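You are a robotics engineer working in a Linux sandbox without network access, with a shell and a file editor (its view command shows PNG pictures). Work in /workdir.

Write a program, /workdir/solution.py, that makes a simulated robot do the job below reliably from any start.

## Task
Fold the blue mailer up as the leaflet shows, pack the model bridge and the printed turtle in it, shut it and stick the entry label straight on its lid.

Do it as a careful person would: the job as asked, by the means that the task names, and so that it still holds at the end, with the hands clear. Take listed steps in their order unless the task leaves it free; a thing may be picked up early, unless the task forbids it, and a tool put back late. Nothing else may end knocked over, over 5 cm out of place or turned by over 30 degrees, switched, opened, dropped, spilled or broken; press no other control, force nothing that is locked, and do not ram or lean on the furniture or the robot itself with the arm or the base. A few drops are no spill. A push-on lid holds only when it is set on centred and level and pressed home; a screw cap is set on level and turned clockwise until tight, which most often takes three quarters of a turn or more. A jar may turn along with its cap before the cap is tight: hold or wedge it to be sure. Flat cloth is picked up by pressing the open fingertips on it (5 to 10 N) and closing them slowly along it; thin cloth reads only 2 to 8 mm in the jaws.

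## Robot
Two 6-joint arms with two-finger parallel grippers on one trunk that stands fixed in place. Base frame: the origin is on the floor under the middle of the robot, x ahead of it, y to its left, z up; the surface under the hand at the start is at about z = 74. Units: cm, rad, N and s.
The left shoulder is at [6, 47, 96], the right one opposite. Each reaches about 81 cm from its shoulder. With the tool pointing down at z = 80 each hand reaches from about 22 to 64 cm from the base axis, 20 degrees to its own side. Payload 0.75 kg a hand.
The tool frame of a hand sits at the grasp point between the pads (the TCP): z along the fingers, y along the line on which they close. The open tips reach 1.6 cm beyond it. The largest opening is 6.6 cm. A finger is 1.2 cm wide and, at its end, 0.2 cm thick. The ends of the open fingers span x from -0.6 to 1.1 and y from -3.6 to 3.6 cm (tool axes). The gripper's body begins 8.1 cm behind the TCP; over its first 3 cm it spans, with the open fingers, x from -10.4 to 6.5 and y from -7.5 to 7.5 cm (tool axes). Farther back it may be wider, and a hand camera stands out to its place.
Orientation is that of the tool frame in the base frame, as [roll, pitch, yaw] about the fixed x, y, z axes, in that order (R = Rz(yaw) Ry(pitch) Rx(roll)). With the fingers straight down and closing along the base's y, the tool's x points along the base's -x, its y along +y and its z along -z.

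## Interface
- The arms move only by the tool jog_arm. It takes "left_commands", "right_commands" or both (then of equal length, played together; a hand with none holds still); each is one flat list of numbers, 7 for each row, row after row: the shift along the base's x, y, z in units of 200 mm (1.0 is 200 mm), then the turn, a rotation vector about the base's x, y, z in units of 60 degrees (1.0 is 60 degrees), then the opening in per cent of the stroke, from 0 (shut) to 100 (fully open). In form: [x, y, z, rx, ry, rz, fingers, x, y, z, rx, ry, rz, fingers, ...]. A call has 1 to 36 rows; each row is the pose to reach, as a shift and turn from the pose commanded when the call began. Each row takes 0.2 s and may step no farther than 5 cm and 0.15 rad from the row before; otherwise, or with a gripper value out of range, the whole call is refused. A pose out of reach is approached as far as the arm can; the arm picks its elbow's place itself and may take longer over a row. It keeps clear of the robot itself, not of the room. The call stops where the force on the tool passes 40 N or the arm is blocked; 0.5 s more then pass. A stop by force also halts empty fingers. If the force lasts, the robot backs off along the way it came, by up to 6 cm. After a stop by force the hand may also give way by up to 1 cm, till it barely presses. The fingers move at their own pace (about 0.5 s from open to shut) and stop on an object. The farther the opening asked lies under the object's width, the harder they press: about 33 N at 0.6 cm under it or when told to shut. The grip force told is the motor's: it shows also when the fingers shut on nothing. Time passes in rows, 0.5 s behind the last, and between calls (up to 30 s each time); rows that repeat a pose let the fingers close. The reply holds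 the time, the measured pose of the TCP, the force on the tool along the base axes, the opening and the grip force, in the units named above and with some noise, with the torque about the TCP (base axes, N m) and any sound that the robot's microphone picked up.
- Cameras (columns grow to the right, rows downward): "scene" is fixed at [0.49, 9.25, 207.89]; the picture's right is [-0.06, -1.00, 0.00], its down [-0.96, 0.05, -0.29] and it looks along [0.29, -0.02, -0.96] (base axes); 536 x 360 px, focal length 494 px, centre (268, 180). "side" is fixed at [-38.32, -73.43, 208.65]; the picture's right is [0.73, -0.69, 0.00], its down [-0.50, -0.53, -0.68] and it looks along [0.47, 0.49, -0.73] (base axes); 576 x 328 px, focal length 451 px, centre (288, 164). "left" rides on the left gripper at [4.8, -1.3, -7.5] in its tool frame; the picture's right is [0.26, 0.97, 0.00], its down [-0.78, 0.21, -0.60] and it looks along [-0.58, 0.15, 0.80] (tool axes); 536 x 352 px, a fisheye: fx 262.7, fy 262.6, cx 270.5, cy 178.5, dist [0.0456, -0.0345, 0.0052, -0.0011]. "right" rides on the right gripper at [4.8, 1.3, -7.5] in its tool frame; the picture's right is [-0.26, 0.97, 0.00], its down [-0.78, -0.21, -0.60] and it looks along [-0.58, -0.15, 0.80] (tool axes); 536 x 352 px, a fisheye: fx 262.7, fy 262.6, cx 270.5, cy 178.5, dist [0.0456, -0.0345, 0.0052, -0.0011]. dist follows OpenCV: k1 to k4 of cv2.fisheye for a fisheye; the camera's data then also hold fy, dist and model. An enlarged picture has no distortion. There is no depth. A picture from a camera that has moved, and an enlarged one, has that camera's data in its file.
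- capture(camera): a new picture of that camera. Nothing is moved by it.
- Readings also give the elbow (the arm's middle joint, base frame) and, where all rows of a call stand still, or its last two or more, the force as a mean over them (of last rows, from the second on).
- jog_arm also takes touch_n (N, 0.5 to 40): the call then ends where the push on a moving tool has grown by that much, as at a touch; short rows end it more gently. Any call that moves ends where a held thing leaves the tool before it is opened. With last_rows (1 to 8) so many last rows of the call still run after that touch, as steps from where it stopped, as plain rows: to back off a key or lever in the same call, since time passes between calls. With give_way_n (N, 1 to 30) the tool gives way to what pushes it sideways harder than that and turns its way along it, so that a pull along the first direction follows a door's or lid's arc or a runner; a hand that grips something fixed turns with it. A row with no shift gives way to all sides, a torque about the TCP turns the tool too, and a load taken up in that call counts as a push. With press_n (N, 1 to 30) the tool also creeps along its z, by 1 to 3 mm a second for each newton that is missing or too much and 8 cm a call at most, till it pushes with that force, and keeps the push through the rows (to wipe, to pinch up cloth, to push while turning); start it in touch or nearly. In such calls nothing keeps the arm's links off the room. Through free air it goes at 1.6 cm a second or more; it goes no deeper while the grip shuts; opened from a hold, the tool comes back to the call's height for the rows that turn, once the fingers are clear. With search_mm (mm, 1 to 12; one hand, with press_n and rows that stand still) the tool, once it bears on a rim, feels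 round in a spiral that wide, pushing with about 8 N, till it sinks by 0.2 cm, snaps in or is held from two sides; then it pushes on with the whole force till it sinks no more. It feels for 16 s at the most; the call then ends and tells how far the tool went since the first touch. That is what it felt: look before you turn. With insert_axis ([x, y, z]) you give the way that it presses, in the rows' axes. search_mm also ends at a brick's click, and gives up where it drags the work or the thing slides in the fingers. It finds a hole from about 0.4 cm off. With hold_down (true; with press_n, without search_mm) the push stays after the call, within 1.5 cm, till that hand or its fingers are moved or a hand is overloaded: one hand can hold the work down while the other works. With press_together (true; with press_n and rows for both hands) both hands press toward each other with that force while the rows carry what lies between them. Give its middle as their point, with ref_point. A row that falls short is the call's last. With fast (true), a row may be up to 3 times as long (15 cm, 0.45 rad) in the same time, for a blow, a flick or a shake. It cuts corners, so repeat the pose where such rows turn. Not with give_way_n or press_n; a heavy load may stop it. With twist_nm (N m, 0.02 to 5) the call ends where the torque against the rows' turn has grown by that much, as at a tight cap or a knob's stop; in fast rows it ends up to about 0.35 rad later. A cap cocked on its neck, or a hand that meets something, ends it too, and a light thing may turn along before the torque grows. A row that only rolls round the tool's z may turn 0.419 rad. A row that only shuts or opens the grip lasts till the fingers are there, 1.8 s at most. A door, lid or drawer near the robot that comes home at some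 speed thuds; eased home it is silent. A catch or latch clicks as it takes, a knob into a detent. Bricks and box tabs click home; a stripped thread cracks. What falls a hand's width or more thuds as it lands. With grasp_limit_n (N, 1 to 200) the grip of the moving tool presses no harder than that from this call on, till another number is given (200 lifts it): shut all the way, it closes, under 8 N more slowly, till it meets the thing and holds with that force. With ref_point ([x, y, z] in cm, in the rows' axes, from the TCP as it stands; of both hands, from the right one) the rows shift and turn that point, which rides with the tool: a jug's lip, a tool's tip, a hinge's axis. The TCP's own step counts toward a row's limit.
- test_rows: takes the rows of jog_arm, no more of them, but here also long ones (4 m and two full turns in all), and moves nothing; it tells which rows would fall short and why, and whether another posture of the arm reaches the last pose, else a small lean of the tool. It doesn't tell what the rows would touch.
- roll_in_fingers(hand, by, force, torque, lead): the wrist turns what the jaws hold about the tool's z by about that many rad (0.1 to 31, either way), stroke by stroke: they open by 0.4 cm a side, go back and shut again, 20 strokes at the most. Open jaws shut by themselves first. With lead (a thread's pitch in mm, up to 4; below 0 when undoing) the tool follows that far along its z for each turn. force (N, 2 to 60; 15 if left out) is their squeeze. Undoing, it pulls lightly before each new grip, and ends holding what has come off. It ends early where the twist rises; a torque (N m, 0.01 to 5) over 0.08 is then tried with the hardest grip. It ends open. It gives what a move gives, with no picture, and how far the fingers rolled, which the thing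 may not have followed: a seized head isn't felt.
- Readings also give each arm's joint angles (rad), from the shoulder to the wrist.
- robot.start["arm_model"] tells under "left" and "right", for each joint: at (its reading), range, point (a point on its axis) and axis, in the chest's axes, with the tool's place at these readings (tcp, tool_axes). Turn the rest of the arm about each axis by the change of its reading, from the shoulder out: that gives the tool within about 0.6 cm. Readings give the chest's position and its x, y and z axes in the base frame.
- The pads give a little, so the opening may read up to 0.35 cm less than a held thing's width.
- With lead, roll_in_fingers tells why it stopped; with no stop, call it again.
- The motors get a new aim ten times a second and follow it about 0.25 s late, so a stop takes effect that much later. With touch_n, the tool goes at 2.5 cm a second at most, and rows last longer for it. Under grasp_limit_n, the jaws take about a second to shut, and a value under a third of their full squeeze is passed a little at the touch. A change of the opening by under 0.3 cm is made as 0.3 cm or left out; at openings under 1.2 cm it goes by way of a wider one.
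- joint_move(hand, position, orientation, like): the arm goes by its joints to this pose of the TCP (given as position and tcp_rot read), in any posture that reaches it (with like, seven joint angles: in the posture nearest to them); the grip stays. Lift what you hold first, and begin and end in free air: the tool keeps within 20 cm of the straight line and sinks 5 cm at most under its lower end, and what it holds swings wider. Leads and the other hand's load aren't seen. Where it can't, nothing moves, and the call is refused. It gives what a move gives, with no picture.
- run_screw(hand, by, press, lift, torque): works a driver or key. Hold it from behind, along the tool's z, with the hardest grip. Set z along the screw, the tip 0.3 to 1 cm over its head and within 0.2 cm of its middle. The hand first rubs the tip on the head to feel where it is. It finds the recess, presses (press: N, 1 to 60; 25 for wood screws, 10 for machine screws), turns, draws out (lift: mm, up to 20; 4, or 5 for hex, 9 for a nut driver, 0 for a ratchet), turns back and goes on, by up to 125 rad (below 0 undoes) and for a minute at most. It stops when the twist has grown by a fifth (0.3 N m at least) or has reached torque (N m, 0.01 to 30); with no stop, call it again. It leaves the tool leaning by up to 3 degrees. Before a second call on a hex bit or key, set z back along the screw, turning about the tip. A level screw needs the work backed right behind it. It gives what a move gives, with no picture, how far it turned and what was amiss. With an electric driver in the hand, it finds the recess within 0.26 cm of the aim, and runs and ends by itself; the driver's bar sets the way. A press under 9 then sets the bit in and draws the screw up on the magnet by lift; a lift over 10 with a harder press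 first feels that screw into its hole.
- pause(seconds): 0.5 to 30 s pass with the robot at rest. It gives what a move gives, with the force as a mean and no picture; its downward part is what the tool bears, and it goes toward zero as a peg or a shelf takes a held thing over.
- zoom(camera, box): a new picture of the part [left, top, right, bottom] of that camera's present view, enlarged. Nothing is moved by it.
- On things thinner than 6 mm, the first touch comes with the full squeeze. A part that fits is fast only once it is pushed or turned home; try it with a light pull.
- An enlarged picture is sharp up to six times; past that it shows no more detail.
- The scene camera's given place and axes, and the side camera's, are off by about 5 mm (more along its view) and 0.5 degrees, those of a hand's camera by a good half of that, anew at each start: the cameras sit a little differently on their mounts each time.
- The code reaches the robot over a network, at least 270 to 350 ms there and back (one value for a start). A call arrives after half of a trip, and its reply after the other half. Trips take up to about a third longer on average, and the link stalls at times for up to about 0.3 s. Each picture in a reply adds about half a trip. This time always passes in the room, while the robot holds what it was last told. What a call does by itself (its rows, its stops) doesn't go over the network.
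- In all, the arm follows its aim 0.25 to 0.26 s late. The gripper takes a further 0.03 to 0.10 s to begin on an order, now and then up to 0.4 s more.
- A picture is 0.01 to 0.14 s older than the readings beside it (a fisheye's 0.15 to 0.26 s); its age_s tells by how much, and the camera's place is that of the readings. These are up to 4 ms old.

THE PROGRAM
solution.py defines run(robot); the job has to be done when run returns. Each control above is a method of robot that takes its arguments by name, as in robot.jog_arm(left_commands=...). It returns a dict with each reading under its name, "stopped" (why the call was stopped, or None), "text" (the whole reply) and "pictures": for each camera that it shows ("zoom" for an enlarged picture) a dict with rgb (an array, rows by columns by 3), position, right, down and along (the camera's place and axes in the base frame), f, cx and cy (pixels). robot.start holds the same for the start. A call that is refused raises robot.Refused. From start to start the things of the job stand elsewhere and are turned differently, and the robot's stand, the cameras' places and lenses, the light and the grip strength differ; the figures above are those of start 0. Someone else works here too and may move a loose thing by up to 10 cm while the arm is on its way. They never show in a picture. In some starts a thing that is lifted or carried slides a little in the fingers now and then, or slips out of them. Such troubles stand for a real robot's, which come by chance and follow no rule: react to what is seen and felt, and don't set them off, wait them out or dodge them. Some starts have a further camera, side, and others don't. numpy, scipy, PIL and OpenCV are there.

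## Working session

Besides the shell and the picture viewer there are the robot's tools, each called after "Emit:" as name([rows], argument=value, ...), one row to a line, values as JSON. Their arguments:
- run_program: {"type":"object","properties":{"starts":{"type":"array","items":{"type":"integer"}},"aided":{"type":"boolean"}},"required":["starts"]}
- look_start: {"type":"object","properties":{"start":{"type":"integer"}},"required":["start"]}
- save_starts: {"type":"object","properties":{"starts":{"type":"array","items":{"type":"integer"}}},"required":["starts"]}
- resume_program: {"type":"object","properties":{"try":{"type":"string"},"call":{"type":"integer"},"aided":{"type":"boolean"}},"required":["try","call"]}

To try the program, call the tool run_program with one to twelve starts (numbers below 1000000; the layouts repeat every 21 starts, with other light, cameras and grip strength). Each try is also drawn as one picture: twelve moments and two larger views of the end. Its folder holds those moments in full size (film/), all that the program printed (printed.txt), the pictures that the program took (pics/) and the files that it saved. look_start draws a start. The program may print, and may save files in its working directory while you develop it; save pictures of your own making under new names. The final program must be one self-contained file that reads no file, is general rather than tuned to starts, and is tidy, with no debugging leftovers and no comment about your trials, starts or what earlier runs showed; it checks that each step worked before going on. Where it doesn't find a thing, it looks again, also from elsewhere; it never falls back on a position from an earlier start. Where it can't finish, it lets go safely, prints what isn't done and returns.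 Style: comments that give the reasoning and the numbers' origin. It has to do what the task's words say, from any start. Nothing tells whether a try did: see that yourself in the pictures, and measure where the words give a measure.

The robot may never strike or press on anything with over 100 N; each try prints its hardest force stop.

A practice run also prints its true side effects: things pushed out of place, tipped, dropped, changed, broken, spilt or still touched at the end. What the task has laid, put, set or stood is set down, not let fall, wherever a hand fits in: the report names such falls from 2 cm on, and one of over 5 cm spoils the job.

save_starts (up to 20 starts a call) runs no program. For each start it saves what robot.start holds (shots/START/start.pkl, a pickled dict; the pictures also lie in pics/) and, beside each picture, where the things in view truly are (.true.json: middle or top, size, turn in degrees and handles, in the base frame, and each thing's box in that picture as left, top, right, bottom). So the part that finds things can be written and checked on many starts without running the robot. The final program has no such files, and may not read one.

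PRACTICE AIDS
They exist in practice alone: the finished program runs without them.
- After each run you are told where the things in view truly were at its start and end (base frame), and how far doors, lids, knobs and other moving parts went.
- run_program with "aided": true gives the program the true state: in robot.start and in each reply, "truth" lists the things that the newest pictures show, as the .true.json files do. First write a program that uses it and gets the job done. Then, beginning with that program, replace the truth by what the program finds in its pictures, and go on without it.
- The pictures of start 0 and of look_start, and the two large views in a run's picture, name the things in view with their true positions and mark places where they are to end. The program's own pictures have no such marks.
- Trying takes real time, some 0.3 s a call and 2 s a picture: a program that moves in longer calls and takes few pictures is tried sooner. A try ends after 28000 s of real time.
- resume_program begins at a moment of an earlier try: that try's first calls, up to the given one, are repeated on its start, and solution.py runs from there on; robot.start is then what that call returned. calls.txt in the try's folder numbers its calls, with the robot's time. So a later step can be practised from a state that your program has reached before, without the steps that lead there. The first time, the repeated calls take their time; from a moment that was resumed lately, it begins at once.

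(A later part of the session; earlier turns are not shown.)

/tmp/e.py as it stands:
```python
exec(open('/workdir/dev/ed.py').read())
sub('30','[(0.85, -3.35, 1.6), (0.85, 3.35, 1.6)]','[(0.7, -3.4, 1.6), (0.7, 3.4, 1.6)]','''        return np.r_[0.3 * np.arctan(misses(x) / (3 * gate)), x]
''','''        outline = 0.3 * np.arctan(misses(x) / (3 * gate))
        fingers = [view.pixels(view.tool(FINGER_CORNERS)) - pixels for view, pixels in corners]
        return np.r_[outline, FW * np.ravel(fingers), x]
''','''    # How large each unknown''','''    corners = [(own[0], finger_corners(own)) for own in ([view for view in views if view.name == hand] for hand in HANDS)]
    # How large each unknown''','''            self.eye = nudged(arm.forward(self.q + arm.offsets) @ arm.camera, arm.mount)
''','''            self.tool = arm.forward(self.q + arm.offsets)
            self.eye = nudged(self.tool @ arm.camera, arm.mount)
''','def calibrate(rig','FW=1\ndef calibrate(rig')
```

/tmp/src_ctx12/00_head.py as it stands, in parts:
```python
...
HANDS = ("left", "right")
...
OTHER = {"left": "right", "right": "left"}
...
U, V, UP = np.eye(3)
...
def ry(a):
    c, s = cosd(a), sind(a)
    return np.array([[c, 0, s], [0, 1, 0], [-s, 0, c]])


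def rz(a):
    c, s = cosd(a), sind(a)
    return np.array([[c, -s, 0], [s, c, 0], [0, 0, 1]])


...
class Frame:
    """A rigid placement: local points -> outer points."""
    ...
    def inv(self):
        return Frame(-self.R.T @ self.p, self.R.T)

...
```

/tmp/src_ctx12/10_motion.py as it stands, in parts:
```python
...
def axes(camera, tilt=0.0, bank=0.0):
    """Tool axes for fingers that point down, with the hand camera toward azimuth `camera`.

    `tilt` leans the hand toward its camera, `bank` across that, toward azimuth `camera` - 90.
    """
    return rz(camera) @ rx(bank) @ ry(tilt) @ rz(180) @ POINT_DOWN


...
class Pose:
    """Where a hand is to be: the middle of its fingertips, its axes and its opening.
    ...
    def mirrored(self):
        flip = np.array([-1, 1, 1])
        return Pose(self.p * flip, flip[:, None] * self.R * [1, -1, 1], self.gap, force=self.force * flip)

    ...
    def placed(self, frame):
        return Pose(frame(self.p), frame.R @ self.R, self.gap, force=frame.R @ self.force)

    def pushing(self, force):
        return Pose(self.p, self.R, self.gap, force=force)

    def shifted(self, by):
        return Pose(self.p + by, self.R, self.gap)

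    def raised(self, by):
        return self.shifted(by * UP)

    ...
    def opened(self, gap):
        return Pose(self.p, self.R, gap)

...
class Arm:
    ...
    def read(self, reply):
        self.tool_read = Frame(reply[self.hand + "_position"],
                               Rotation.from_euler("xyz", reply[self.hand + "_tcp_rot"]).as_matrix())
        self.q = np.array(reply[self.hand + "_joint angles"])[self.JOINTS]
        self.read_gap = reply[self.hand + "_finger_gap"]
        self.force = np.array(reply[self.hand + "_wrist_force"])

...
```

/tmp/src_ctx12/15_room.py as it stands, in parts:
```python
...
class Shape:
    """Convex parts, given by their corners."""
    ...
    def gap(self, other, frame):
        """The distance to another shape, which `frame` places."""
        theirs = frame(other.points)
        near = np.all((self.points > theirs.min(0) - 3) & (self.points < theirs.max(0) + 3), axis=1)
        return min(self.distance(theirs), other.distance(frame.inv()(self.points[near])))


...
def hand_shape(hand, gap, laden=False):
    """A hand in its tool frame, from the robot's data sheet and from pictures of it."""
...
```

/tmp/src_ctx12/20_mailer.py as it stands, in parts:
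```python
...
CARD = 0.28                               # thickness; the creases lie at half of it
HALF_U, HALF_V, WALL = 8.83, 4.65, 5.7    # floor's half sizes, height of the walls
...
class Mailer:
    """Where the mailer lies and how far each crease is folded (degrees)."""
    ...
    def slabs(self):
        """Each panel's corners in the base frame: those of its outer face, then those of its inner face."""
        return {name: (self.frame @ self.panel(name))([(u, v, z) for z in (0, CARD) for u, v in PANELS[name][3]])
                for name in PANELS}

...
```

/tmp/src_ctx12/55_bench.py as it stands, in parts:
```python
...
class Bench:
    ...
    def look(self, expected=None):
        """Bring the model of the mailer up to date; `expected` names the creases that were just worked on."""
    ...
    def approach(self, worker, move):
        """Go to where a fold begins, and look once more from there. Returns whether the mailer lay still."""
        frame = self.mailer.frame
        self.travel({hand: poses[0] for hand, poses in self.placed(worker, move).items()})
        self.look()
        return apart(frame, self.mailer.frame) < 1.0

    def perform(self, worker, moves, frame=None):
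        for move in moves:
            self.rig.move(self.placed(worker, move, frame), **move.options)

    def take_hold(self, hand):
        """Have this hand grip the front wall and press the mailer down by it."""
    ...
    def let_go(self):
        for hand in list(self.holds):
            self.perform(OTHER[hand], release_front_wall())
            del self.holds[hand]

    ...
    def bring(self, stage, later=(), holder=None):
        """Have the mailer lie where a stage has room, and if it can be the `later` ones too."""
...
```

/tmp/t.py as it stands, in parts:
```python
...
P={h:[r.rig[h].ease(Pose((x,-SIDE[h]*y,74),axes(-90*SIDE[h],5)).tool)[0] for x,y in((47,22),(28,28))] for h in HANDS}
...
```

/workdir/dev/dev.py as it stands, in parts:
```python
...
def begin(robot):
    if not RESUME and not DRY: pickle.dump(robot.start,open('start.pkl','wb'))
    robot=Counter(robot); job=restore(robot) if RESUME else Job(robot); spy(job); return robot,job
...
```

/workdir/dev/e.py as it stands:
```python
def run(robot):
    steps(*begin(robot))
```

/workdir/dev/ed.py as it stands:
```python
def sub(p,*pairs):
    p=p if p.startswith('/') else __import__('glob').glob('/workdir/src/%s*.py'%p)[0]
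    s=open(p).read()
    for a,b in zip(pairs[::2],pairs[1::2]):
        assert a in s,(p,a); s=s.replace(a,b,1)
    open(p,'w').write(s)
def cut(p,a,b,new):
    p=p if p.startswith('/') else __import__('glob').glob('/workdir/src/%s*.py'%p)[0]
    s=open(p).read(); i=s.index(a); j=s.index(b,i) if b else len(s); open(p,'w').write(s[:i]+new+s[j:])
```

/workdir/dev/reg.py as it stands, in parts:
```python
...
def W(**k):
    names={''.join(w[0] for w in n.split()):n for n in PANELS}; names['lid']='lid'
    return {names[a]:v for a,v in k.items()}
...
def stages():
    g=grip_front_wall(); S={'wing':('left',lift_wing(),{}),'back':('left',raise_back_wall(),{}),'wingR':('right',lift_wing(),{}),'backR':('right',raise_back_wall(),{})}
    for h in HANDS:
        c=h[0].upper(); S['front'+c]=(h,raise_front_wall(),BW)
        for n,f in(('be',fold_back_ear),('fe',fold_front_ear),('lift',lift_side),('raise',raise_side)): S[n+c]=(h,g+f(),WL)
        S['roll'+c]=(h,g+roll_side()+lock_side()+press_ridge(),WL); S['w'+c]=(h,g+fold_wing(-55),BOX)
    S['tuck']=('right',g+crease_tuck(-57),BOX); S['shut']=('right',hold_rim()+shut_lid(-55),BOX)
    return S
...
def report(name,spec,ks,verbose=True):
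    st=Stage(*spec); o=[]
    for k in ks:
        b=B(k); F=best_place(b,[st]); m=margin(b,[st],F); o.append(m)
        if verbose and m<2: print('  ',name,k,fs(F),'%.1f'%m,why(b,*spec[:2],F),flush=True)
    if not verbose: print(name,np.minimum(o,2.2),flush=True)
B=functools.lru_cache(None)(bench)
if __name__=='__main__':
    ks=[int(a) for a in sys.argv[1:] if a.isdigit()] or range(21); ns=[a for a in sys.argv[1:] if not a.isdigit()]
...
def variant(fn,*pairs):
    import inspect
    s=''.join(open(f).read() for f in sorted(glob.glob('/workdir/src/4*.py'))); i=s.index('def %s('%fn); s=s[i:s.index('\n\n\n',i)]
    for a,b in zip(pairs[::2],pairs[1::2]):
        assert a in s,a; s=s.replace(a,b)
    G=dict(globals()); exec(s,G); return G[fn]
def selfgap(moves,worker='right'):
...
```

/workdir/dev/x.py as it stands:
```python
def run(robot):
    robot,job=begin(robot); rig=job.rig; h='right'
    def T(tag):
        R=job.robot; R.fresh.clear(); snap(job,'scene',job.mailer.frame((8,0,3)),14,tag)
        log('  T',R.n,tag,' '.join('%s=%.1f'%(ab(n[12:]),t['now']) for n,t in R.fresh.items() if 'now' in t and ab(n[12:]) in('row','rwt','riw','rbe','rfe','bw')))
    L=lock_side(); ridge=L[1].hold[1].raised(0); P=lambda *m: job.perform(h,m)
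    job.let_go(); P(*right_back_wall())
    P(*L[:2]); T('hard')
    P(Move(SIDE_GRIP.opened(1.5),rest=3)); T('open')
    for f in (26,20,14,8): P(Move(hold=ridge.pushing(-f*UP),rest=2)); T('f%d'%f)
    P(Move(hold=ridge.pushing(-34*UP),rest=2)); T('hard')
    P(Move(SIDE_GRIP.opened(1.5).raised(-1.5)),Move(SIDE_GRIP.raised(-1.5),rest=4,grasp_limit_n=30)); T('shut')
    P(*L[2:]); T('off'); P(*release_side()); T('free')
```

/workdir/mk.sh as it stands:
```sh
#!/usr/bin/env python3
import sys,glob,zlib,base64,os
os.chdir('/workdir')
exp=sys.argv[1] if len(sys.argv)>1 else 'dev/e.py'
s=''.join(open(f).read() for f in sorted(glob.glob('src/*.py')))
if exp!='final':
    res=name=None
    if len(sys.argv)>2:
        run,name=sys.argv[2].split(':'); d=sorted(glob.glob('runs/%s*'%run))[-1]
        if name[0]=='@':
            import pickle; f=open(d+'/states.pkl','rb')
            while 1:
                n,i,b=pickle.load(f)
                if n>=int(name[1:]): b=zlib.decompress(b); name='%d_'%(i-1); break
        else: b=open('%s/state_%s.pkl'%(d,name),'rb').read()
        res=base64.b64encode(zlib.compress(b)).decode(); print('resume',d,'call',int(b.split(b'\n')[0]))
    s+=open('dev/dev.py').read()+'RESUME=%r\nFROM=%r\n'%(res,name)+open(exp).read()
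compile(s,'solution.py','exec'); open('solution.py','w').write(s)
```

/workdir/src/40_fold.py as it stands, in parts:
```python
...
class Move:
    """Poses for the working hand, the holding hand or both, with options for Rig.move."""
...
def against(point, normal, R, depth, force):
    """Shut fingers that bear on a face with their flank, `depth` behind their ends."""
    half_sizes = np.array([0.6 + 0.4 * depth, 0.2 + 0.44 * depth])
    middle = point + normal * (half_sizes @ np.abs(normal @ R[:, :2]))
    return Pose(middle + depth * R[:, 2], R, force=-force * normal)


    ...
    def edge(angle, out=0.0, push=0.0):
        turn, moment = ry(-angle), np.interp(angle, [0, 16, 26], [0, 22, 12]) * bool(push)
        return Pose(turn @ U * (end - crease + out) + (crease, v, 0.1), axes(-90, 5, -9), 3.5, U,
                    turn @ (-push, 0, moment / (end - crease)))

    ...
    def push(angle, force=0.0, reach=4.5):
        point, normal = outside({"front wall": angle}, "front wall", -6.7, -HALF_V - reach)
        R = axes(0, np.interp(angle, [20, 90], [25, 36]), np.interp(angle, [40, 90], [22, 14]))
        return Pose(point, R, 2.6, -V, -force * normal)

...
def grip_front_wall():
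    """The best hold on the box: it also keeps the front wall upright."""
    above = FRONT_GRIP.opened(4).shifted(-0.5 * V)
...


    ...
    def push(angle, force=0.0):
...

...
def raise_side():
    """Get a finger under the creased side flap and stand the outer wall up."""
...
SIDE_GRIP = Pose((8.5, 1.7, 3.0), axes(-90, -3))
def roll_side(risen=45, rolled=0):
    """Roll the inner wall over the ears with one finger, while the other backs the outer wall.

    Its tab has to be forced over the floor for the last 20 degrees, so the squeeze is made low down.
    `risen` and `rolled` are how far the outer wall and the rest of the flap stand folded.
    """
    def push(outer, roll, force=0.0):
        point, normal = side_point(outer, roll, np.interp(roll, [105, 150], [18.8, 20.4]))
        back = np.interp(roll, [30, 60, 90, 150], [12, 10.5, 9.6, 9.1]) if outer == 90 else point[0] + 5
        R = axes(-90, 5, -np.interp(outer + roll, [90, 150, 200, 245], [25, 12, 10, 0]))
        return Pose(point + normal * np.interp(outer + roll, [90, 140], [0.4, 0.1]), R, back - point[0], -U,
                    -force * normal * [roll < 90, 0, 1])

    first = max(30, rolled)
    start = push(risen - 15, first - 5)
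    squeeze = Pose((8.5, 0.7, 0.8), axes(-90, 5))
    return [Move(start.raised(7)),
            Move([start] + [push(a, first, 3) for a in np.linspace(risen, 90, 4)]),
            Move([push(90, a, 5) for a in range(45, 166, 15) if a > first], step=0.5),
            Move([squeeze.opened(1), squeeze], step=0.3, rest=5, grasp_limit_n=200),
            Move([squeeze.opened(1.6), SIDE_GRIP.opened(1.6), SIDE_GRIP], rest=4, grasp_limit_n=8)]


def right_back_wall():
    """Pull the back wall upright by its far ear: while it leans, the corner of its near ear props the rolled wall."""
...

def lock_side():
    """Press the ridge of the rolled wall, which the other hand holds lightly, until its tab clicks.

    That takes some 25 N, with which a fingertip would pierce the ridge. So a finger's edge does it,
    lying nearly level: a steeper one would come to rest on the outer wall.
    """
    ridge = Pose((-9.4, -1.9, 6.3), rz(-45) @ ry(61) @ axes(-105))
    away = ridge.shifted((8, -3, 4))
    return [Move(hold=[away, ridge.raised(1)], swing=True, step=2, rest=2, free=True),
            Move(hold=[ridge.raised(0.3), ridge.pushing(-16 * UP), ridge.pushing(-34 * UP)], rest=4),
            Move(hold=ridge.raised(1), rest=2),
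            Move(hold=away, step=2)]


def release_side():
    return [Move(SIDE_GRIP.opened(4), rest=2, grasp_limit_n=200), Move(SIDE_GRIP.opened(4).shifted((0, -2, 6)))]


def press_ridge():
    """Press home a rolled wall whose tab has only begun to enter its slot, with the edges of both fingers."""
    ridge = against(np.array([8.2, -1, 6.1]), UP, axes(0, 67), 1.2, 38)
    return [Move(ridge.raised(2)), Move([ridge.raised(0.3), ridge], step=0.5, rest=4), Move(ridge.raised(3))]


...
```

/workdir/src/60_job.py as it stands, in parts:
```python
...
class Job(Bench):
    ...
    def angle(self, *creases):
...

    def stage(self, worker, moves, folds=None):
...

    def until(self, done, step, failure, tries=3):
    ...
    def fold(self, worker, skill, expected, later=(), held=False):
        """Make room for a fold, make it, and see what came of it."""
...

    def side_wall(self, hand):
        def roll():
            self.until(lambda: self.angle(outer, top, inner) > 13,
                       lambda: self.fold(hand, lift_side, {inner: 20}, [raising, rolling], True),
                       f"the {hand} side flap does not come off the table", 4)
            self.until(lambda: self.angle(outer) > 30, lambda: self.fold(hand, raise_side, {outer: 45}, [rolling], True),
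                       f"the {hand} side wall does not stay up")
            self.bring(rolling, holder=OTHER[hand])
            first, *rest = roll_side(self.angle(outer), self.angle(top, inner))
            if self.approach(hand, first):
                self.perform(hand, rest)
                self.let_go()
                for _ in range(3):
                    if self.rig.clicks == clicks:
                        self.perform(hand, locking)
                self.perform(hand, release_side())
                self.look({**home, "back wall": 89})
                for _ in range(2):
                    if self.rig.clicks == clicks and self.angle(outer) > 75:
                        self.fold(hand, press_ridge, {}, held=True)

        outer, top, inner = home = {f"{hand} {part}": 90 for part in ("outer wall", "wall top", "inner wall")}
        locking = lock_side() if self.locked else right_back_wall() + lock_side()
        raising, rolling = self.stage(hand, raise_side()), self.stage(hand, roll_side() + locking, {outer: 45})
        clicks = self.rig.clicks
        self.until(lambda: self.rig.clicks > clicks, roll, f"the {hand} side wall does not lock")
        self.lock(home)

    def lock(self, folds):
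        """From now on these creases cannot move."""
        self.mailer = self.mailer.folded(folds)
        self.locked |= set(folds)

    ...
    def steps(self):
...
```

Emit:
resume_program(try="088_start8", call=258, aided=true)

```text
start 8: the program ran to its end; ended at 651 s after 31 calls; force stops 0; side effects: none; picture: runs/095_start8/film.png
truly, at the start (base frame, cm): blue mailer middle [40.7, -3.6, 74.1], turned -110.0 degrees; model bridge middle [57.1, 11.9, 74.9], turned 65.0 degrees; blue mailer inside top [41.1, -3.8, 74.3], turned -110.0 degrees; printed turtle middle [36.7, 25.0, 74.8], turned 46.0 degrees; entry label middle [48.6, -34.1, 81.5], turned -99.0 degrees; blue mailer left front ear middle [37.3, 8.7, 74.1], turned to -0.0 degrees (shut 90.0, open 0.0); blue mailer left outer wall middle [44.6, 7.4, 74.1], turned to -0.0 degrees (shut 90.0, open 0.0); blue mailer left wall top middle [45.7, 10.4, 74.1], turned to -0.0 degrees (shut 90.0, open 0.0); blue mailer left inner wall middle [46.8, 13.3, 74.1], turned to -0.0 degrees (shut 90.0, open 0.0); blue mailer front wall middle [33.6, -1.1, 74.1], turned to 0.0 degrees (shut 90.0, open 0.0); blue mailer right outer wall middle [36.7, -14.6, 74.1], turned to -0.0 degrees (shut 90.0, open 0.0); blue mailer right front ear middle [30.2, -11.0, 74.1], turned to -0.0 degrees (shut 90.0, open 0.0); blue mailer right wall top middle [35.6, -17.6, 74.1], turned to -0.0 degrees (shut 90.0, open 0.0); blue mailer right inner wall middle [34.6, -20.5, 74.1], turned to -0.0 degrees (shut 90.0, open 0.0); blue mailer right back ear middle [44.0, -16.0, 74.1], turned to 0.0 degrees (shut 90.0, open 0.0); blue mailer left back ear middle [51.1, 3.8, 74.1], turned to 0.0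 degrees (shut 90.0, open 0.0)
truly, at the end (base frame, cm): blue mailer middle [40.6, 3.4, 74.1], turned -90.0 degrees; model bridge middle [45.3, 45.9, 74.9], turned 36.0 degrees; blue mailer inside top [41.0, 3.4, 74.3], turned -90.0 degrees; printed turtle middle [51.2, 52.5, 74.8], turned -180.0 degrees; entry label middle [48.6, -34.1, 81.5], turned -99.0 degrees; blue mailer right wall top middle [40.6, -5.1, 80.0], turned to 73.1 degrees (shut 90.0, open 0.0); blue mailer right inner wall middle [40.6, -4.8, 77.3], turned to 105.9 degrees (shut 90.0, open 0.0); blue mailer right outer wall middle [40.6, -5.5, 77.0], turned to 89.8 degrees (shut 90.0, open 0.0); blue mailer right front ear middle [38.0, -5.1, 76.8], turned to 89.4 degrees (shut 90.0, open 0.0); blue mailer front wall middle [36.0, 3.4, 77.0], turned to 91.3 degrees (shut 90.0, open 0.0); blue mailer right back ear middle [43.3, -5.1, 76.9], turned to 89.4 degrees (shut 90.0, open 0.0); blue mailer right lid wing middle [48.9, -6.3, 82.5], turned to 1.2 degrees (shut 90.0, open 0.0); blue mailer lid middle [48.9, 3.4, 82.5], turned to -53.8 degrees (shut 90.0, open 0.0); blue mailer back wall middle [45.3, 3.4, 77.0], turned to 89.7 degrees (shut 90.0, open 0.0); blue mailer left front ear middle [38.0, 12.0, 76.8], turned to 86.2 degrees (shut 90.0, open 0.0); blue mailer left back ear middle [43.3, 11.9, 76.9], turned to 89.2 degrees (shut 90.0, open 0.0)
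truly, parts that move: blue mailer left front ear turns from 90 (shut) to 0 (open) degrees: -0 at the start, -0 to 86.2 on the way, 86.2 at the end; blue mailer left outer wall turns from 90 (shut) to 0 (open) degrees: -0 at the start, -0 to 0.9 on the way, 0.8 at the end; blue mailer left wall top turns from 90 (shut) to 0 (open) degrees: -0 at the start, -0 to -0 on the way, -0 at the end; blue mailer left inner wall turns from 90 (shut) to 0 (open) degrees: -0 at the start, -0 to -0 on the way, -0 at the end; blue mailer front wall turns from 90 (shut) to 0 (open) degrees: 0 at the start, 0 to 91.5 on the way, 91.3 at the end; blue mailer right outer wall turns from 90 (shut) to 0 (open) degrees: -0 at the start, -0 to 90 on the way, 89.8 at the end; blue mailer right front ear turns from 90 (shut) to 0 (open) degrees: -0 at the start, -0 to 89.5 on the way, 89.4 at the end; blue mailer right wall top turns from 90 (shut) to 0 (open) degrees: -0 at the start, -0 to 73.8 on the way, 73.1 at the end
```

```bash
cd /workdir && cat runs/095_start8/trace.txt | tail -n +8 | cut -c1-150
```

```text
    m 267 f l [ 9.4 -1.9  6.3] e[ 0.  -0.  -0.1] F[ 0  0 27] g0.0
  T 268 hard rbe=89.4 riw=109.8 row=89.9 rwt=70.2 rfe=89.5 bw=89.7
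    m 269 f l [ 9.4 -1.9  6.3] e[ 0.  -0.  -0.1] F[ 2  2 24] g0.0 | r [8.5 1.7 3. ] e[ 0.1  0.  -0.2] F[ 7 -5  0] g1.5
  T 270 open rbe=89.4 riw=107.3 row=89.7 rwt=71.6 rfe=89.4 bw=89.7
    m 271 f l [ 9.4 -1.9  6.3] e[-0.  -0.  -0.1] F[ 0  0 21] g0.0
  T 272 f26 rbe=89.4 riw=107.0 row=89.7 rwt=71.9 rfe=89.4 bw=89.7
    m 273 f l [ 9.4 -1.9  6.3] e[ 0.   0.  -0.1] F[-3 -2 18] g0.0
  T 274 f20 rbe=89.4 riw=106.9 row=89.6 rwt=72.0 rfe=89.4 bw=89.7
    m 275 f l [ 9.4 -1.9  6.3] e[ 0.1 -0.  -0.1] F[-4 -3 14] g0.0
  T 276 f14 rbe=89.4 riw=107.1 row=89.6 rwt=71.9 rfe=89.4 bw=89.7
    m 277 f l [ 9.4 -1.9  6.3] e[ 0.1  0.  -0.1] F[-5 -4 11] g0.0
  T 278 f8 rbe=89.4 riw=107.5 row=89.7 rwt=71.4 rfe=89.4 bw=89.7
    m 279 f l [ 9.4 -1.9  6.3] e[ 0.1 -0.  -0.1] F[ 2  2 25] g0.0
  T 280 hard rbe=89.4 riw=106.5 row=89.6 rwt=72.4 rfe=89.4 bw=89.7
    m 281 f l [ 9.4 -1.9  6.3] e[ 0.1 -0.  -0.1] F[ 3  2 26] g0.0 | r [8.5 1.7 1.5] e[0.  0.1 0.1] F[-2  0  2] g1.5
    m 282 f l [ 9.4 -1.9  6.3] e[ 0.1 -0.  -0.1] F[ 1  0 26] g0.0 | r [8.5 1.7 1.5] e[0.1 0.1 0. ] F[2 0 4] g0.8
  T 283 shut rbe=89.4 riw=106.7 row=89.9 rwt=73.6 rfe=89.4 bw=89.7
    m 284 f l [ 9.4 -1.9  7.3] e[ 0.2 -0.1  0.1] F[ 6  2 -5] g0.0
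    m 285 f l [ 1.4 -4.9 10.3] e[0.1 0.  0.1] F[ 6  3 -5] g0.0
  T 286 off rbe=89.5 riw=106.4 row=90.0 rwt=73.8 rfe=89.5 bw=89.7
    m 287 f r [8.5 1.7 3. ] e[0.  0.1 0. ] F[-1  0 -5] g4.0
    m 288 f r [ 8.5 -0.3  9. ] e[-0.   0.   0.1] F[-9  9 -2] g4.0
  T 289 free rwt=73.1 riw=105.9 row=89.8 rfe=89.4 rbe=89.4 bw=89.7
```

```bash
cd /workdir && python3 - <<'E'
s=open('dev/x.py').read(); i=s.index("    job.let_go()")
open('dev/x.py','w').write(s[:i]+'''    job.look({'right outer wall':90,'right wall top':75,'right inner wall':105,'back wall':90})
    job.take_hold('left'); M=press_ridge(); job.approach(h,M[0]); r=M[1].work[1].raised(0)
    P(Move([r.raised(.3),r.pushing(-8*UP)],step=.5)); T('f8')
    for f in (14,20,26,32,38): P(Move(r.pushing(-f*UP),rest=2)); T('f%d'%f)
    P(M[2]); T('off')
''')
E
./mk.sh dev/x.py 095_start8:@288
```

```text
resume runs/095_start8 call 288
```

Emit:
resume_program(try="095_start8", call=288, aided=true)

```text
start 8: the program ran to its end; ended at 697 s after 29 calls; force stops 0; side effects: cp box front is still touched; picture: runs/096_start8/film.png
truly, at the start (base frame, cm): blue mailer middle [40.7, -3.6, 74.1], turned -110.0 degrees; model bridge middle [57.1, 11.9, 74.9], turned 65.0 degrees; blue mailer inside top [41.1, -3.8, 74.3], turned -110.0 degrees; printed turtle middle [36.7, 25.0, 74.8], turned 46.0 degrees; entry label middle [48.6, -34.1, 81.5], turned -99.0 degrees; blue mailer left front ear middle [37.3, 8.7, 74.1], turned to -0.0 degrees (shut 90.0, open 0.0); blue mailer left outer wall middle [44.6, 7.4, 74.1], turned to -0.0 degrees (shut 90.0, open 0.0); blue mailer left wall top middle [45.7, 10.4, 74.1], turned to -0.0 degrees (shut 90.0, open 0.0); blue mailer left inner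 wall middle [46.8, 13.3, 74.1], turned to -0.0 degrees (shut 90.0, open 0.0); blue mailer front wall middle [33.6, -1.1, 74.1], turned to 0.0 degrees (shut 90.0, open 0.0); blue mailer right outer wall middle [36.7, -14.6, 74.1], turned to -0.0 degrees (shut 90.0, open 0.0); blue mailer right front ear middle [30.2, -11.0, 74.1], turned to -0.0 degrees (shut 90.0, open 0.0); blue mailer right wall top middle [35.6, -17.6, 74.1], turned to -0.0 degrees (shut 90.0, open 0.0); blue mailer right inner wall middle [34.6, -20.5, 74.1], turned to -0.0 degrees (shut 90.0, open 0.0); blue mailer right back ear middle [44.0, -16.0, 74.1], turned to 0.0 degrees (shut 90.0, open 0.0); blue mailer left back ear middle [51.1, 3.8, 74.1], turned to 0.0 degrees (shut 90.0, open 0.0)
truly, at the end (base frame, cm): blue mailer middle [40.7, 3.1, 74.2], turned -90.0 degrees; model bridge middle [45.3, 45.9, 74.9], turned 36.0 degrees; blue mailer inside top [41.1, 3.1, 74.3], turned -90.0 degrees; printed turtle middle [51.2, 52.5, 74.8], turned -180.0 degrees; entry label middle [48.6, -34.1, 81.5], turned -99.0 degrees; blue mailer front wall middle [36.1, 3.1, 77.0], turned to 89.7 degrees (shut 90.0, open 0.0); blue mailer right wall top middle [40.8, -5.4, 79.8], turned to 94.7 degrees (shut 90.0, open 0.0); blue mailer left front ear middle [38.1, 11.8, 76.9], turned to 86.2 degrees (shut 90.0, open 0.0); blue mailer right inner wall middle [40.8, -5.0, 77.0], turned to 84.6 degrees (shut 90.0, open 0.0); blue mailer right outer wall middle [40.8, -5.7, 77.0], turned to 89.5 degrees (shut 90.0, open 0.0); blue mailer right front ear middle [38.1, -5.4, 76.9], turned to 89.4 degrees (shut 90.0, open 0.0); blue mailer right back ear middle [43.4, -5.4, 76.9], turned to 89.4 degrees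 (shut 90.0, open 0.0); blue mailer left back ear middle [43.4, 11.7, 76.9], turned to 89.2 degrees (shut 90.0, open 0.0); blue mailer right lid wing middle [49.1, -6.6, 82.5], turned to 1.2 degrees (shut 90.0, open 0.0); blue mailer back wall middle [45.4, 3.2, 77.0], turned to 89.5 degrees (shut 90.0, open 0.0); blue mailer left outer wall middle [40.7, 14.8, 74.2], turned to 0.6 degrees (shut 90.0, open 0.0)
truly, parts that move: blue mailer left front ear turns from 90 (shut) to 0 (open) degrees: -0 at the start, -0 to 86.2 on the way, 86.2 at the end; blue mailer left outer wall turns from 90 (shut) to 0 (open) degrees: -0 at the start, -0 to 0.9 on the way, 0.6 at the end; blue mailer left wall top turns from 90 (shut) to 0 (open) degrees: -0 at the start, -0 to -0 on the way, -0 at the end; blue mailer left inner wall turns from 90 (shut) to 0 (open) degrees: -0 at the start, -0 to -0 on the way, -0 at the end; blue mailer front wall turns from 90 (shut) to 0 (open) degrees: 0 at the start, 0 to 91.5 on the way, 89.7 at the end; blue mailer right outer wall turns from 90 (shut) to 0 (open) degrees: -0 at the start, -0 to 90 on the way, 89.5 at the end; blue mailer right front ear turns from 90 (shut) to 0 (open) degrees: -0 at the start, -0 to 89.5 on the way, 89.4 at the end; blue mailer right wall top turns from 90 (shut) to 0 (open) degrees: -0 at the start, -0 to 95.1 on the way, 94.7 at the end
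```

```bash
cd /workdir && cat runs/096_start8/trace.txt | tail -n 16 | cut -c1-150
```

```text
  l 303 (40.5 2.7 -90) a0.98 e(0.1 0.1 0) riw=86/106*
  !! 304 heard: click
    m 304 f l [-2.8 -4.7  3.4] e[0.2 0.1 0.2] F[ 0 -2 20] g0.2 | r [ 7.1 -1.   6.6] e[ 0.  -0.1 -0.2] F[ 2 -3  9] g0.0
  T 305 f8 rwt=80.9 riw=98.3 row=89.6 rfe=89.4 rbe=89.4 bw=89.5
    m 306 f l [-2.8 -4.7  3.4] e[0.2 0.1 0.2] F[ 1 -1 21] g0.2 | r [ 7.1 -1.   6.6] e[-0.  -0.1 -0.1] F[ 1 -1 10] g0.0
  T 307 f14 rwt=81.2 riw=98.0 row=89.9 rfe=89.4 rbe=89.5 bw=89.5
    m 308 f l [-2.8 -4.7  3.4] e[0.2 0.1 0.2] F[ 1 -1 20] g0.2 | r [ 7.1 -1.   6.6] e[ 0.1 -0.1 -0.3] F[-1  2 15] g0.0
  T 309 f20 rwt=89.8 riw=89.5 row=89.4 rfe=89.4 rbe=89.4 bw=89.5
    m 310 f l [-2.8 -4.7  3.4] e[0.2 0.1 0.2] F[ 0  0 20] g0.2 | r [ 7.1 -1.   6.6] e[ 0.  -0.2 -0.3] F[-4  3 17] g0.0
  T 311 f26 rwt=93.3 riw=85.9 row=89.4 rfe=89.3 rbe=89.3 bw=89.5
    m 312 f l [-2.8 -4.7  3.4] e[0.2 0.1 0.2] F[ 1 -1 19] g0.2 | r [ 7.1 -1.   6.6] e[ 0.1 -0.2 -0.4] F[-5  4 21] g0.0
  T 313 f32 rwt=95.0 row=89.4 riw=84.3 rfe=89.4 rbe=89.3 bw=89.5
    m 314 f l [-2.8 -4.7  3.4] e[0.2 0.1 0.2] F[ 1 -2 20] g0.2 | r [ 7.1 -1.   6.6] e[ 0.1 -0.2 -0.4] F[-6  5 23] g0.0
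  T 315 f38 rwt=95.1 row=89.5 riw=84.2 rfe=89.4 rbe=89.4 bw=89.5
    m 316 f l [-2.8 -4.7  3.4] e[0.2 0.  0.2] F[ 0 -2 21] g0.2 | r [ 7.1 -1.   9.6] e[-0.  -0.  -0.1] F[-3  4 -6] g0.0
  T 317 off rwt=94.7 riw=84.6 row=89.5 rfe=89.4 rbe=89.4 bw=89.5
```

```bash
cd /workdir
cat > /tmp/c2.py <<'E'
exec(open('/workdir/dev/reg.py').read().replace("__name__=='__main__'","0"))
F1={**BOX,**W(low=0,lwt=0,liw=0,rwt=75,riw=105)}
for az,t,c in ((-45,61,-105),(-45,70,-105),(-55,70,-105),(-62,70,-105),(-55,70,-120),(-55,70,-90),(-45,70,-125),(-55,70,-140)):
    f=variant('lock_side','rz(-45) @ ry(61) @ axes(-105)','rz(%d) @ ry(%d) @ axes(%d)'%(az,t,c))
    p=f()[1].hold[1].mirrored(); M=Mailer(Frame(),F1); H=hand_shape('left',0)
    o={n:Shape([s]).gap(H,p.tool) for n,s in M.slabs.items() if 'right' not in n}
    print(az,t,c,selfgap([Move(SIDE_GRIP)]+f()),' '.join('%s %.1f'%(n,d) for n,d in sorted(o.items(),key=lambda x:x[1])[:2]))
    for h in HANDS: report(h,(h,grip_front_wall()+roll_side()+right_back_wall()+f(),WL),[5])
E
OMP_NUM_THREADS=1 python3 /tmp/c2.py
```

```text
-45 61 -105 hh-0.0@1.1 tab3.6@2.1 front wall 0.4 left front ear 2.0
   left 5 (37 9 -95) 0.7 Hj10.9@14.1 Hcmd1.0@14.2 Hfeed1.4@9.0 Hplat1.5@13.0 Hlabel1.7@10.0
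   right 5 (35 10 -115) 1.6 Hj31.6@14.1 Wj11.6@5.8 Wsing1.7@4.0 Hcmd1.7@14.2 Wplat1.9@4.0
-45 70 -105 hh0.9@1.1 tab1.9@2.1 front wall -0.3 left front ear 0.7
   left 5 (36 -9 -90) -0.3 Hlabel-0.5@11.0 Hcmd-0.3@14.2 Hplat0.6@14.1 Hfeed1.1@9.0 Wj11.2@7.1 Wfeed1.4@5.7
   right 5 (37 9 -120) 1.5 Wplat1.7@4.0 Wj11.7@5.8 Wsing1.9@4.0 Hcmd2.1@14.2
-55 70 -105 hh1.2@1.1 tab1.9@2.1 front wall -0.2 left front ear 1.8
   left 5 (36 -10 -90) -0.8 Hcmd-0.8@14.2 Hlabel-0.2@11.0 Hplat-0.0@14.1 Wj10.4@7.1 Wreach0.7@7.1 Wfeed1.0@7.1
   right 5 (38 6 -125) 1.2 Wplat0.8@4.0 Hj31.3@14.1 Hcmd1.4@14.2 Wcmd1.7@4.0 Hplat1.8@14.1 Wsing1.9@4.0
-62 70 -105 hh1.3@1.1 tab1.9@2.1 front wall -0.1 left front ear 2.8
   left 5 (37 -12 -85) -0.9 Hcmd-0.9@14.2 Wj1-0.8@7.1 Wreach-0.5@7.1 Hplat-0.2@14.1 Hlabel-0.0@11.0 Wfeed0.2@7.1
   right 5 (40 9 -105) 0.1 Hcmd0.1@14.2 Wj10.9@7.1 Hplat1.0@14.1 Wreach1.4@7.1 Wlabel1.8@4.0 Hj31.9@13.0
-55 70 -120 hh0.9@1.1 tab2.1@2.1 front wall -0.3 left front ear 1.8
   left 5 (37 -10 -90) -0.9 Hlabel-0.9@11.0 Hcmd-0.9@14.2 Hplat-0.4@14.1 Wj1-0.0@7.1 Wreach0.2@7.1 Wfeed0.4@5.8
   right 5 (38 6 -125) 1.2 Wplat0.8@4.0 Hj31.3@14.1 Hcmd1.5@14.2 Wcmd1.7@4.0 Wsing1.9@4.0 Hplat2.1@14.1
-55 70 -90 hh0.9@1.1 tab2.2@2.1 front wall 0.1 left front ear 2.6
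   left 5 (38 -3 -125) -0.3 Hcmd-0.3@14.2 Hsing-0.3@0.0 Wj1-0.0@7.1 Wreach0.2@7.1 Hlabel0.3@11.0 Hj10.5@14.1
   right 5 (38 6 -125) 1.2 Wplat0.8@4.0 Hcmd1.3@14.2 Hj31.3@14.1 Wcmd1.7@4.0 Hplat1.7@14.1 Wsing1.9@4.0
-45 70 -125 hh0.8@1.1 tab2.2@2.1 front wall -0.8 left front ear 0.6
   left 5 (36 -9 -90) -0.6 Hcmd-0.6@14.2 Hlabel-0.5@11.0 Hplat-0.1@13.0 Hfeed1.1@9.0 Wj11.2@7.1 Wfeed1.4@5.7
   right 5 (37 9 -120) 1.5 Wplat1.7@4.0 Wj11.7@5.8 Wsing1.9@4.0
-55 70 -140 hh0.7@1.1 tab0.7@2.1 front wall -0.4 floor 2.7
   left 5 (37 -12 -75) -0.9 Hcmd-0.7@14.2 Hlabel-0.7@11.0 Hj3-0.3@13.0 Hfeed-0.2@10.0 Hplat-0.2@14.1 Wj10.4@7.1
   right 5 (38 6 -125) 1.2 Wplat0.8@4.0 Hj31.2@14.1 Wcmd1.7@4.0 Hcmd1.8@14.2 Wsing1.9@4.0
```

```bash
cd /workdir && python3 - <<'E'
exec(open('dev/ed.py').read())
cut('40','    first = max(30, rolled)','            Move([squeeze.opened(1), squeeze]','''    first = np.clip(rolled, 30, 115)
    if rolled < 80:
        rising = [push(risen - 15, first - 5)] + [push(a, first, 3) for a in np.linspace(risen, 90, 4)]
    else:                                             # it has sprung open; then only the outer finger can stand it up
        hinge = Frame((HALF_U, 0, CARD / 2))
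        rising = [push(90, first - 10).placed(hinge @ Frame(R=ry(a)) @ hinge.inv()) for a in np.linspace(93 - risen, 0, 5)]
    squeeze = Pose((8.5, 0.7, 0.8), axes(-90, 5))
    return [Move(rising[0].raised(7)),
            Move(rising),
            Move([push(90, a, 5) for a in range(45, 166, 15) if a > first], step=0.5),
''')
cut('40','def lock_side():','def release_side','''def lock_side():
    """Press the ridge of the rolled wall while the other hand eases its grip, so that the tab drops into its slot.

    In the grip, the tab stands just beyond the slot; unloaded, it would spring back over it.
    A fingertip would pierce the ridge, so a finger's edge presses it.
    """
    ridge = Pose((-9.4, -1.9, 6.3), rz(-45) @ ry(61) @ axes(-105))
    away = ridge.shifted((8, -3, 4))
    return [Move(hold=[away, ridge.raised(1)], swing=True, step=2, rest=2, free=True),
            Move(hold=[ridge.raised(0.3), ridge.pushing(-16 * UP), ridge.pushing(-34 * UP)], rest=2),
            Move(SIDE_GRIP.opened(1.5), rest=3),
            Move(hold=[ridge.pushing(-force * UP) for force in (28, 24, 20, 16, 12, 8, 34)], rest=2),
            Move(SIDE_GRIP, rest=3),
            Move(hold=ridge.raised(1), rest=2),
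            Move(hold=away, step=2)]


''')
sub('40','ridge = against(np.array([8.2, -1, 6.1]), UP, axes(0, 67), 1.2, 38)','ridge = against(np.array([8.2, -1, 6.1]), UP, axes(0, 67), 1.2, 32)')
cut('60','    def side_wall(self, hand):','    def lock(self','''    def side_wall(self, hand):
        def roll():
            self.until(lambda: self.angle(outer, top, inner) > 13,
                       lambda: self.fold(hand, lift_side, {inner: 20}, [raising, rolling], True),
                       f"the {hand} side flap does not come off the table", 4)
            self.until(lambda: self.angle(outer) > 30, lambda: self.fold(hand, raise_side, {outer: 45}, [rolling], True),
                       f"the {hand} side wall does not stay up")
            first, *rest = roll_side(self.angle(outer), self.angle(top, inner))
            self.bring(self.stage(hand, [first, *rest, *righting, *lock_side()]), holder=OTHER[hand])
            if self.approach(hand, first):
                self.perform(hand, rest)
                self.let_go()
                self.perform(hand, righting + lock_side() + release_side())
                self.look({**home, "back wall": 89})

        outer, top, inner = home = {f"{hand} {part}": 90 for part in ("outer wall", "wall top", "inner wall")}
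        righting = [] if self.locked else right_back_wall()
        raising, rolling = self.stage(hand, raise_side()), self.stage(hand, roll_side() + righting + lock_side(), {outer: 45})
        clicks = self.rig.clicks
        self.until(lambda: self.angle(outer) > 75 and self.angle(top, inner) > 150, roll, f"the {hand} side wall springs open", 4)
        self.until(lambda: self.rig.clicks > clicks, lambda: self.fold(hand, press_ridge, {}, held=True),
                   f"the {hand} side wall's tab does not click")
        self.lock(home)

''')
E
cat > dev/x.py <<'E'
def run(robot):
    robot,job=begin(robot); rig=job.rig; h='right'
    job.look({'right outer wall':90,'right wall top':90,'right inner wall':90,'back wall':89})
    steps(robot,job,6)
E
./mk.sh dev/x.py 094_start8:@280
```

```text
resume runs/094_start8 call 280
```

Emit:
resume_program(try="094_start8", call=280, aided=true)

```text
start 8: the program ran to its end; ended at 795 s after 65 calls; force stops 1, the hardest at 40 N; side effects: cp box right inner is still touched; picture: runs/097_start8/film.png
truly, at the start (base frame, cm): blue mailer middle [40.7, -3.6, 74.1], turned -110.0 degrees; model bridge middle [57.1, 11.9, 74.9], turned 65.0 degrees; blue mailer inside top [41.1, -3.8, 74.3], turned -110.0 degrees; printed turtle middle [36.7, 25.0, 74.8], turned 46.0 degrees; entry label middle [48.6, -34.1, 81.5], turned -99.0 degrees; blue mailer left front ear middle [37.3, 8.7, 74.1], turned to -0.0 degrees (shut 90.0, open 0.0); blue mailer left outer wall middle [44.6, 7.4, 74.1], turned to -0.0 degrees (shut 90.0, open 0.0); blue mailer left wall top middle [45.7, 10.4, 74.1], turned to -0.0 degrees (shut 90.0, open 0.0); blue mailer left inner wall middle [46.8, 13.3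, 74.1], turned to -0.0 degrees (shut 90.0, open 0.0); blue mailer front wall middle [33.6, -1.1, 74.1], turned to 0.0 degrees (shut 90.0, open 0.0); blue mailer right outer wall middle [36.7, -14.6, 74.1], turned to -0.0 degrees (shut 90.0, open 0.0); blue mailer right front ear middle [30.2, -11.0, 74.1], turned to -0.0 degrees (shut 90.0, open 0.0); blue mailer right wall top middle [35.6, -17.6, 74.1], turned to -0.0 degrees (shut 90.0, open 0.0); blue mailer right inner wall middle [34.6, -20.5, 74.1], turned to -0.0 degrees (shut 90.0, open 0.0); blue mailer right back ear middle [44.0, -16.0, 74.1], turned to 0.0 degrees (shut 90.0, open 0.0); blue mailer left back ear middle [51.1, 3.8, 74.1], turned to 0.0 degrees (shut 90.0, open 0.0)
truly, at the end (base frame, cm): blue mailer middle [27.6, -50.4, 87.5], turned -64.0 degrees; model bridge middle [45.3, 45.9, 74.9], turned 36.0 degrees; blue mailer inside top [27.9, -50.1, 87.7], turned -64.0 degrees; printed turtle middle [51.2, 52.5, 74.8], turned -180.0 degrees; entry label middle [48.6, -34.1, 81.5], turned -99.0 degrees; blue mailer right inner wall middle [28.1, -52.0, 96.0], turned to 68.7 degrees (shut 90.0, open 0.0); blue mailer right wall top middle [28.7, -53.4, 98.4], turned to 53.9 degrees (shut 90.0, open 0.0); blue mailer right back ear middle [31.8, -53.2, 95.4], turned to 88.5 degrees (shut 90.0, open 0.0); blue mailer right outer wall middle [29.7, -54.9, 96.0], turned to 78.3 degrees (shut 90.0, open 0.0); blue mailer right front ear middle [27.0, -55.7, 95.3], turned to 87.7 degrees (shut 90.0, open 0.0); blue mailer right lid wing middle [35.0, -48.0, 100.7], turned to 1.1 degrees (shut 90.0, open 0.0); blue mailer back wall middle [30.7, -46.5, 89.8], turned to 90.8 degrees (shut 90.0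, open 0.0); blue mailer lid middle [31.9, -41.6, 94.0], turned to -54.4 degrees (shut 90.0, open 0.0); blue mailer front wall middle [22.4, -51.0, 89.4], turned to 86.9 degrees (shut 90.0, open 0.0); blue mailer tuck flap middle [35.3, -36.5, 97.3], turned to 0.1 degrees (shut 90.0, open 0.0); blue mailer left back ear middle [26.2, -42.0, 83.8], turned to 89.6 degrees (shut 90.0, open 0.0)
truly, parts that move: blue mailer left front ear turns from 90 (shut) to 0 (open) degrees: -0 at the start, -0 to 86.2 on the way, 84.5 at the end; blue mailer left outer wall turns from 90 (shut) to 0 (open) degrees: -0 at the start, -0 to 0.9 on the way, 0.4 at the end; blue mailer left wall top turns from 90 (shut) to 0 (open) degrees: -0 at the start, -0 to -0 on the way, 0 at the end; blue mailer left inner wall turns from 90 (shut) to 0 (open) degrees: -0 at the start, -0 to -0 on the way, -0 at the end; blue mailer front wall turns from 90 (shut) to 0 (open) degrees: 0 at the start, 0 to 91.5 on the way, 86.9 at the end; blue mailer right outer wall turns from 90 (shut) to 0 (open) degrees: -0 at the start, -0 to 90.5 on the way, 78.3 at the end; blue mailer right front ear turns from 90 (shut) to 0 (open) degrees: -0 at the start, -0 to 92.7 on the way, 87.7 at the end; blue mailer right wall top turns from 90 (shut) to 0 (open) degrees: -0 at the start, -0 to 99.2 on the way, 53.9 at the end
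```

```bash
cd /workdir && cat runs/097_start8/log.txt | cut -c1-150
```

```text
  L 283 (39.9 3.5 -92) a0.98 e(-0.0 0.1 -1) bw=89/90 row=53/52 rwt=35/45 riw=76/66
  l 292 (40.1 3.3 -92) a0.98 e(-0.1 0.2 -0) riw=84/66*
  l 296 (40.1 3.3 -92) a0.98 e(-0.0 0.1 -0) riw=90/66*
  !! 298 stopped in row 9 (right hand): FORCE at 40 N 
  !! 308 the right wrist leant on something, up to 12 N
  L 326 (27.5 -53.4 -65) a0.00 e(2.3 -0.8 -1) TILT 42 bw=95/91 row=39/80* rwt=11/58* riw=115/66*
  P 328 Once more: the left hand finds no free way to [ 22. -53.  82.].
  l 335 (26.8 -51.6 -63) a0.75 e(0.4 -0.8 1) TILT 42 lid=-70/-54* rfe=70/88* row=39/79* rwt=4/55* riw=130/69*
  P 337 Once more: the left hand finds no free way to [ 21. -52.  82.].
  l 340 (27.3 -52.1 -63) a0.77 e(1.0 -0.6 1) TILT 43 lid=-74/-54* rfe=47/88* rbe=69/89* row=36/79* rwt=1/54* riw=130/69*
  P 342 Once more: the left hand finds no free way to [ 22. -52.  82.].
  l 345 (27.7 -52.1 -61) a0.76 e(1.2 -0.3 2) TILT 43 fw=72/87* lid=-72/-54* rfe=6/88* rbe=69/88* row=36/78* rwt=1/54* riw=132/69*
FAIL 5 fold and lock the right side wall 345 Trouble('the right side wall springs open') side_wall:1984
```

```bash
cd /workdir && sed -n '/ 293 /,/ 318 /p' runs/097_start8/trace.txt | cut -c1-150; ls runs/097_start8/film
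```

```text
    m 293 f l [-2.7 -4.7  3.4] e[ 0.  -0.   0.1] F[ 0  0 20] g0.2 | r [11.1  0.5 12.4] e[ 0.  -0.1 -0.1] F[ 3 -3  3] g4.3
  l 296 (40.1 3.3 -92) a0.98 e(-0.0 0.1 -0) riw=90/66*
    m 297 f l [-2.7 -4.7  3.4] e[-0.1  0.1  0.1] F[-1 -1 21] g0.2 | r [7.3 0.5 5.6] e[0.  0.5 0.9] F[ 8 -6  9] g4.3
  !! 298 stopped in row 9 (right hand): FORCE at 40 N 
    m 299 f l [-2.7 -4.7  3.4] e[-0.2  0.2  0.1] F[ 3  5 12] g0.2
    m 299 f l [-2.7 -4.7  3.4] e[-0.2  0.2  0.1] F[ 3  5 12] g0.2 | r [5.9 1.2 6.2] e[ 0.  -0.1 -0.1] F[-9  6  6] g3.6
    m 300 f l [-2.7 -4.7  3.4] e[-0.1  0.1  0.1] F[5 6 8] g0.2 | r [8.5 0.7 0.8] e[-1.8  0.3  2.7] F[-2 -3 24] g0.0
    m 301 f l [-2.7 -4.7  3.4] e[ 0.4 -0.5  0.1] F[ 5  3 10] g0.2 | r [8.5 1.7 3. ] e[-1.3 -1.3  0.4] F[ 2 -7  9] g0.0
    m 302 f l [-2.7 -4.7  8.4] e[ 0.1 -0.3 -0.3] F[ 0  0 -5] g4.0
    m 303 f l [-8.5  1.9  7.9] e[-0.1 -0.2 -0.3] F[-4 -6  1] g4.0
    m 304 f l [-8.5  1.9  2.4] e[ 0.3 -0.4 -0.2] F[3 3 1] g0.3
    m 305 f l [-8.5  1.5  1.5] e[0.4 0.1 0.5] F[ 2  3 13] g0.3
    m 306 f l [-8.5  1.5  1.5] e[ 0.1 -0.2 -0.3] F[0 0 1] g4.0
    m 307 f l [-8.5  1.5  8. ] e[ 0.2 -0.2 -0. ] F[ 1  0 -5] g4.0
  !! 308 the right wrist leant on something, up to 12 N
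    m 309 f l [ 9.4 -1.9  7.3] e[ 0.1 -0.1 -0.1] F[-5 -3  3] g0.0
    m 310 f l [ 9.4 -1.9  6.3] e[-1.   1.2 -0.7] F[ 1  3 24] g0.0
    m 311 f l [ 9.4 -1.9  6.3] e[-0.7  0.8 -0.8] F[ 3  4 22] g0.0 | r [8.5 1.7 3. ] e[-1.4 -1.2  0.6] F[-4 -3  6] g1.4
    m 312 f l [ 9.4 -1.9  6.3] e[-0.7  0.8 -0.8] F[ 2  5 22] g0.0
    m 313 f l [ 9.4 -1.9  6.3] e[-0.9  0.9 -0.8] F[-3  1 26] g0.0 | r [8.5 1.7 3. ] e[-0.7 -1.   0.3] F[ 7 -9 11] g0.0
    m 314 f l [ 9.4 -1.9  7.3] e[-1.1  0.8 -1.6] F[ 10   9 -16] g0.0
    m 315 f l [ 1.4 -4.9 10.3] e[0.1 0.  0.1] F[ 5  3 -4] g0.0
    m 316 f r [8.5 1.7 3. ] e[-0.7 -0.2  0.6] F[-2 -1 10] g4.0
    m 317 f r [ 8.5 -0.3  9. ] e[ 0.3 -0.1 -0.4] F[-10   8  -4] g4.0
    m 323 f l [-50.5 -14.6  22. ] e[ 0.2 -0.1  0. ] F[ 0 -4 -2] g0.0 | r [ 49.4 -10.8  22. ] e[ 0.2 -0.1 -0.5] F[0 5 1] g4.0
  L 326 (27.5 -53.4 -65) a0.00 e(2.3 -0.8 -1) TILT 42 bw=95/91 row=39/80* rwt=11/58* riw=115/66*
    m 328 f r [-17.1  14.   16. ] e[ 0.1 -0.1 -0.1] F[ 0 -5 -1] g4.0
  P 328 Once more: the left hand finds no free way to [ 22. -53.  82.].
    m 329 f l [-93.9  42.9  22. ] e[ 0.2 -0.2  0. ] F[-1 -3 -3] g1.5
    m 330 f r [-3.3  1.  22. ] e[ 0.  -0.1 -0.1] F[-1  1 -4] g4.0
  l 335 (26.8 -51.6 -63) a0.75 e(0.4 -0.8 1) TILT 42 lid=-70/-54* rfe=70/88* row=39/79* rwt=4/55* riw=130/69*
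    m 337 f r [-14.6  14.4  16. ] e[ 0.1 -0.1 -0.1] F[ 0 -6  0] g4.0
  P 337 Once more: the left hand finds no free way to [ 21. -52.  82.].
    m 338 f r [-1.3  0.9 22. ] e[ 0.1  0.  -0. ] F[-1  1 -4] g4.0
  l 340 (27.3 -52.1 -63) a0.77 e(1.0 -0.6 1) TILT 43 lid=-74/-54* rfe=47/88* rbe=69/89* row=36/79* rwt=1/54* riw=130/69*
    m 342 f r [-15.2  14.3  16. ] e[-0.1 -0.1 -0.1] F[ 0 -6  0] g4.0
  P 342 Once more: the left hand finds no free way to [ 22. -52.  82.].
    m 343 f r [-2.   0.7 22. ] e[-0.   0.   0.1] F[ 1  1 -3] g4.0
  l 345 (27.7 -52.1 -61) a0.76 e(1.2 -0.3 2) TILT 43 fw=72/87* lid=-72/-54* rfe=6/88* rbe=69/88* row=36/78* rwt=1/54* riw=132/69*
FAIL 5 fold and lock the right side wall 345 Trouble('the right side wall springs open') side_wall:1984
00_582s.png
01_614s.png
02_614s.png
03_647s.png
04_647s.png
05_684s.png
06_684s.png
07_723s.png
08_723s.png
09_762s.png
10_762s.png
11_795s.png
```

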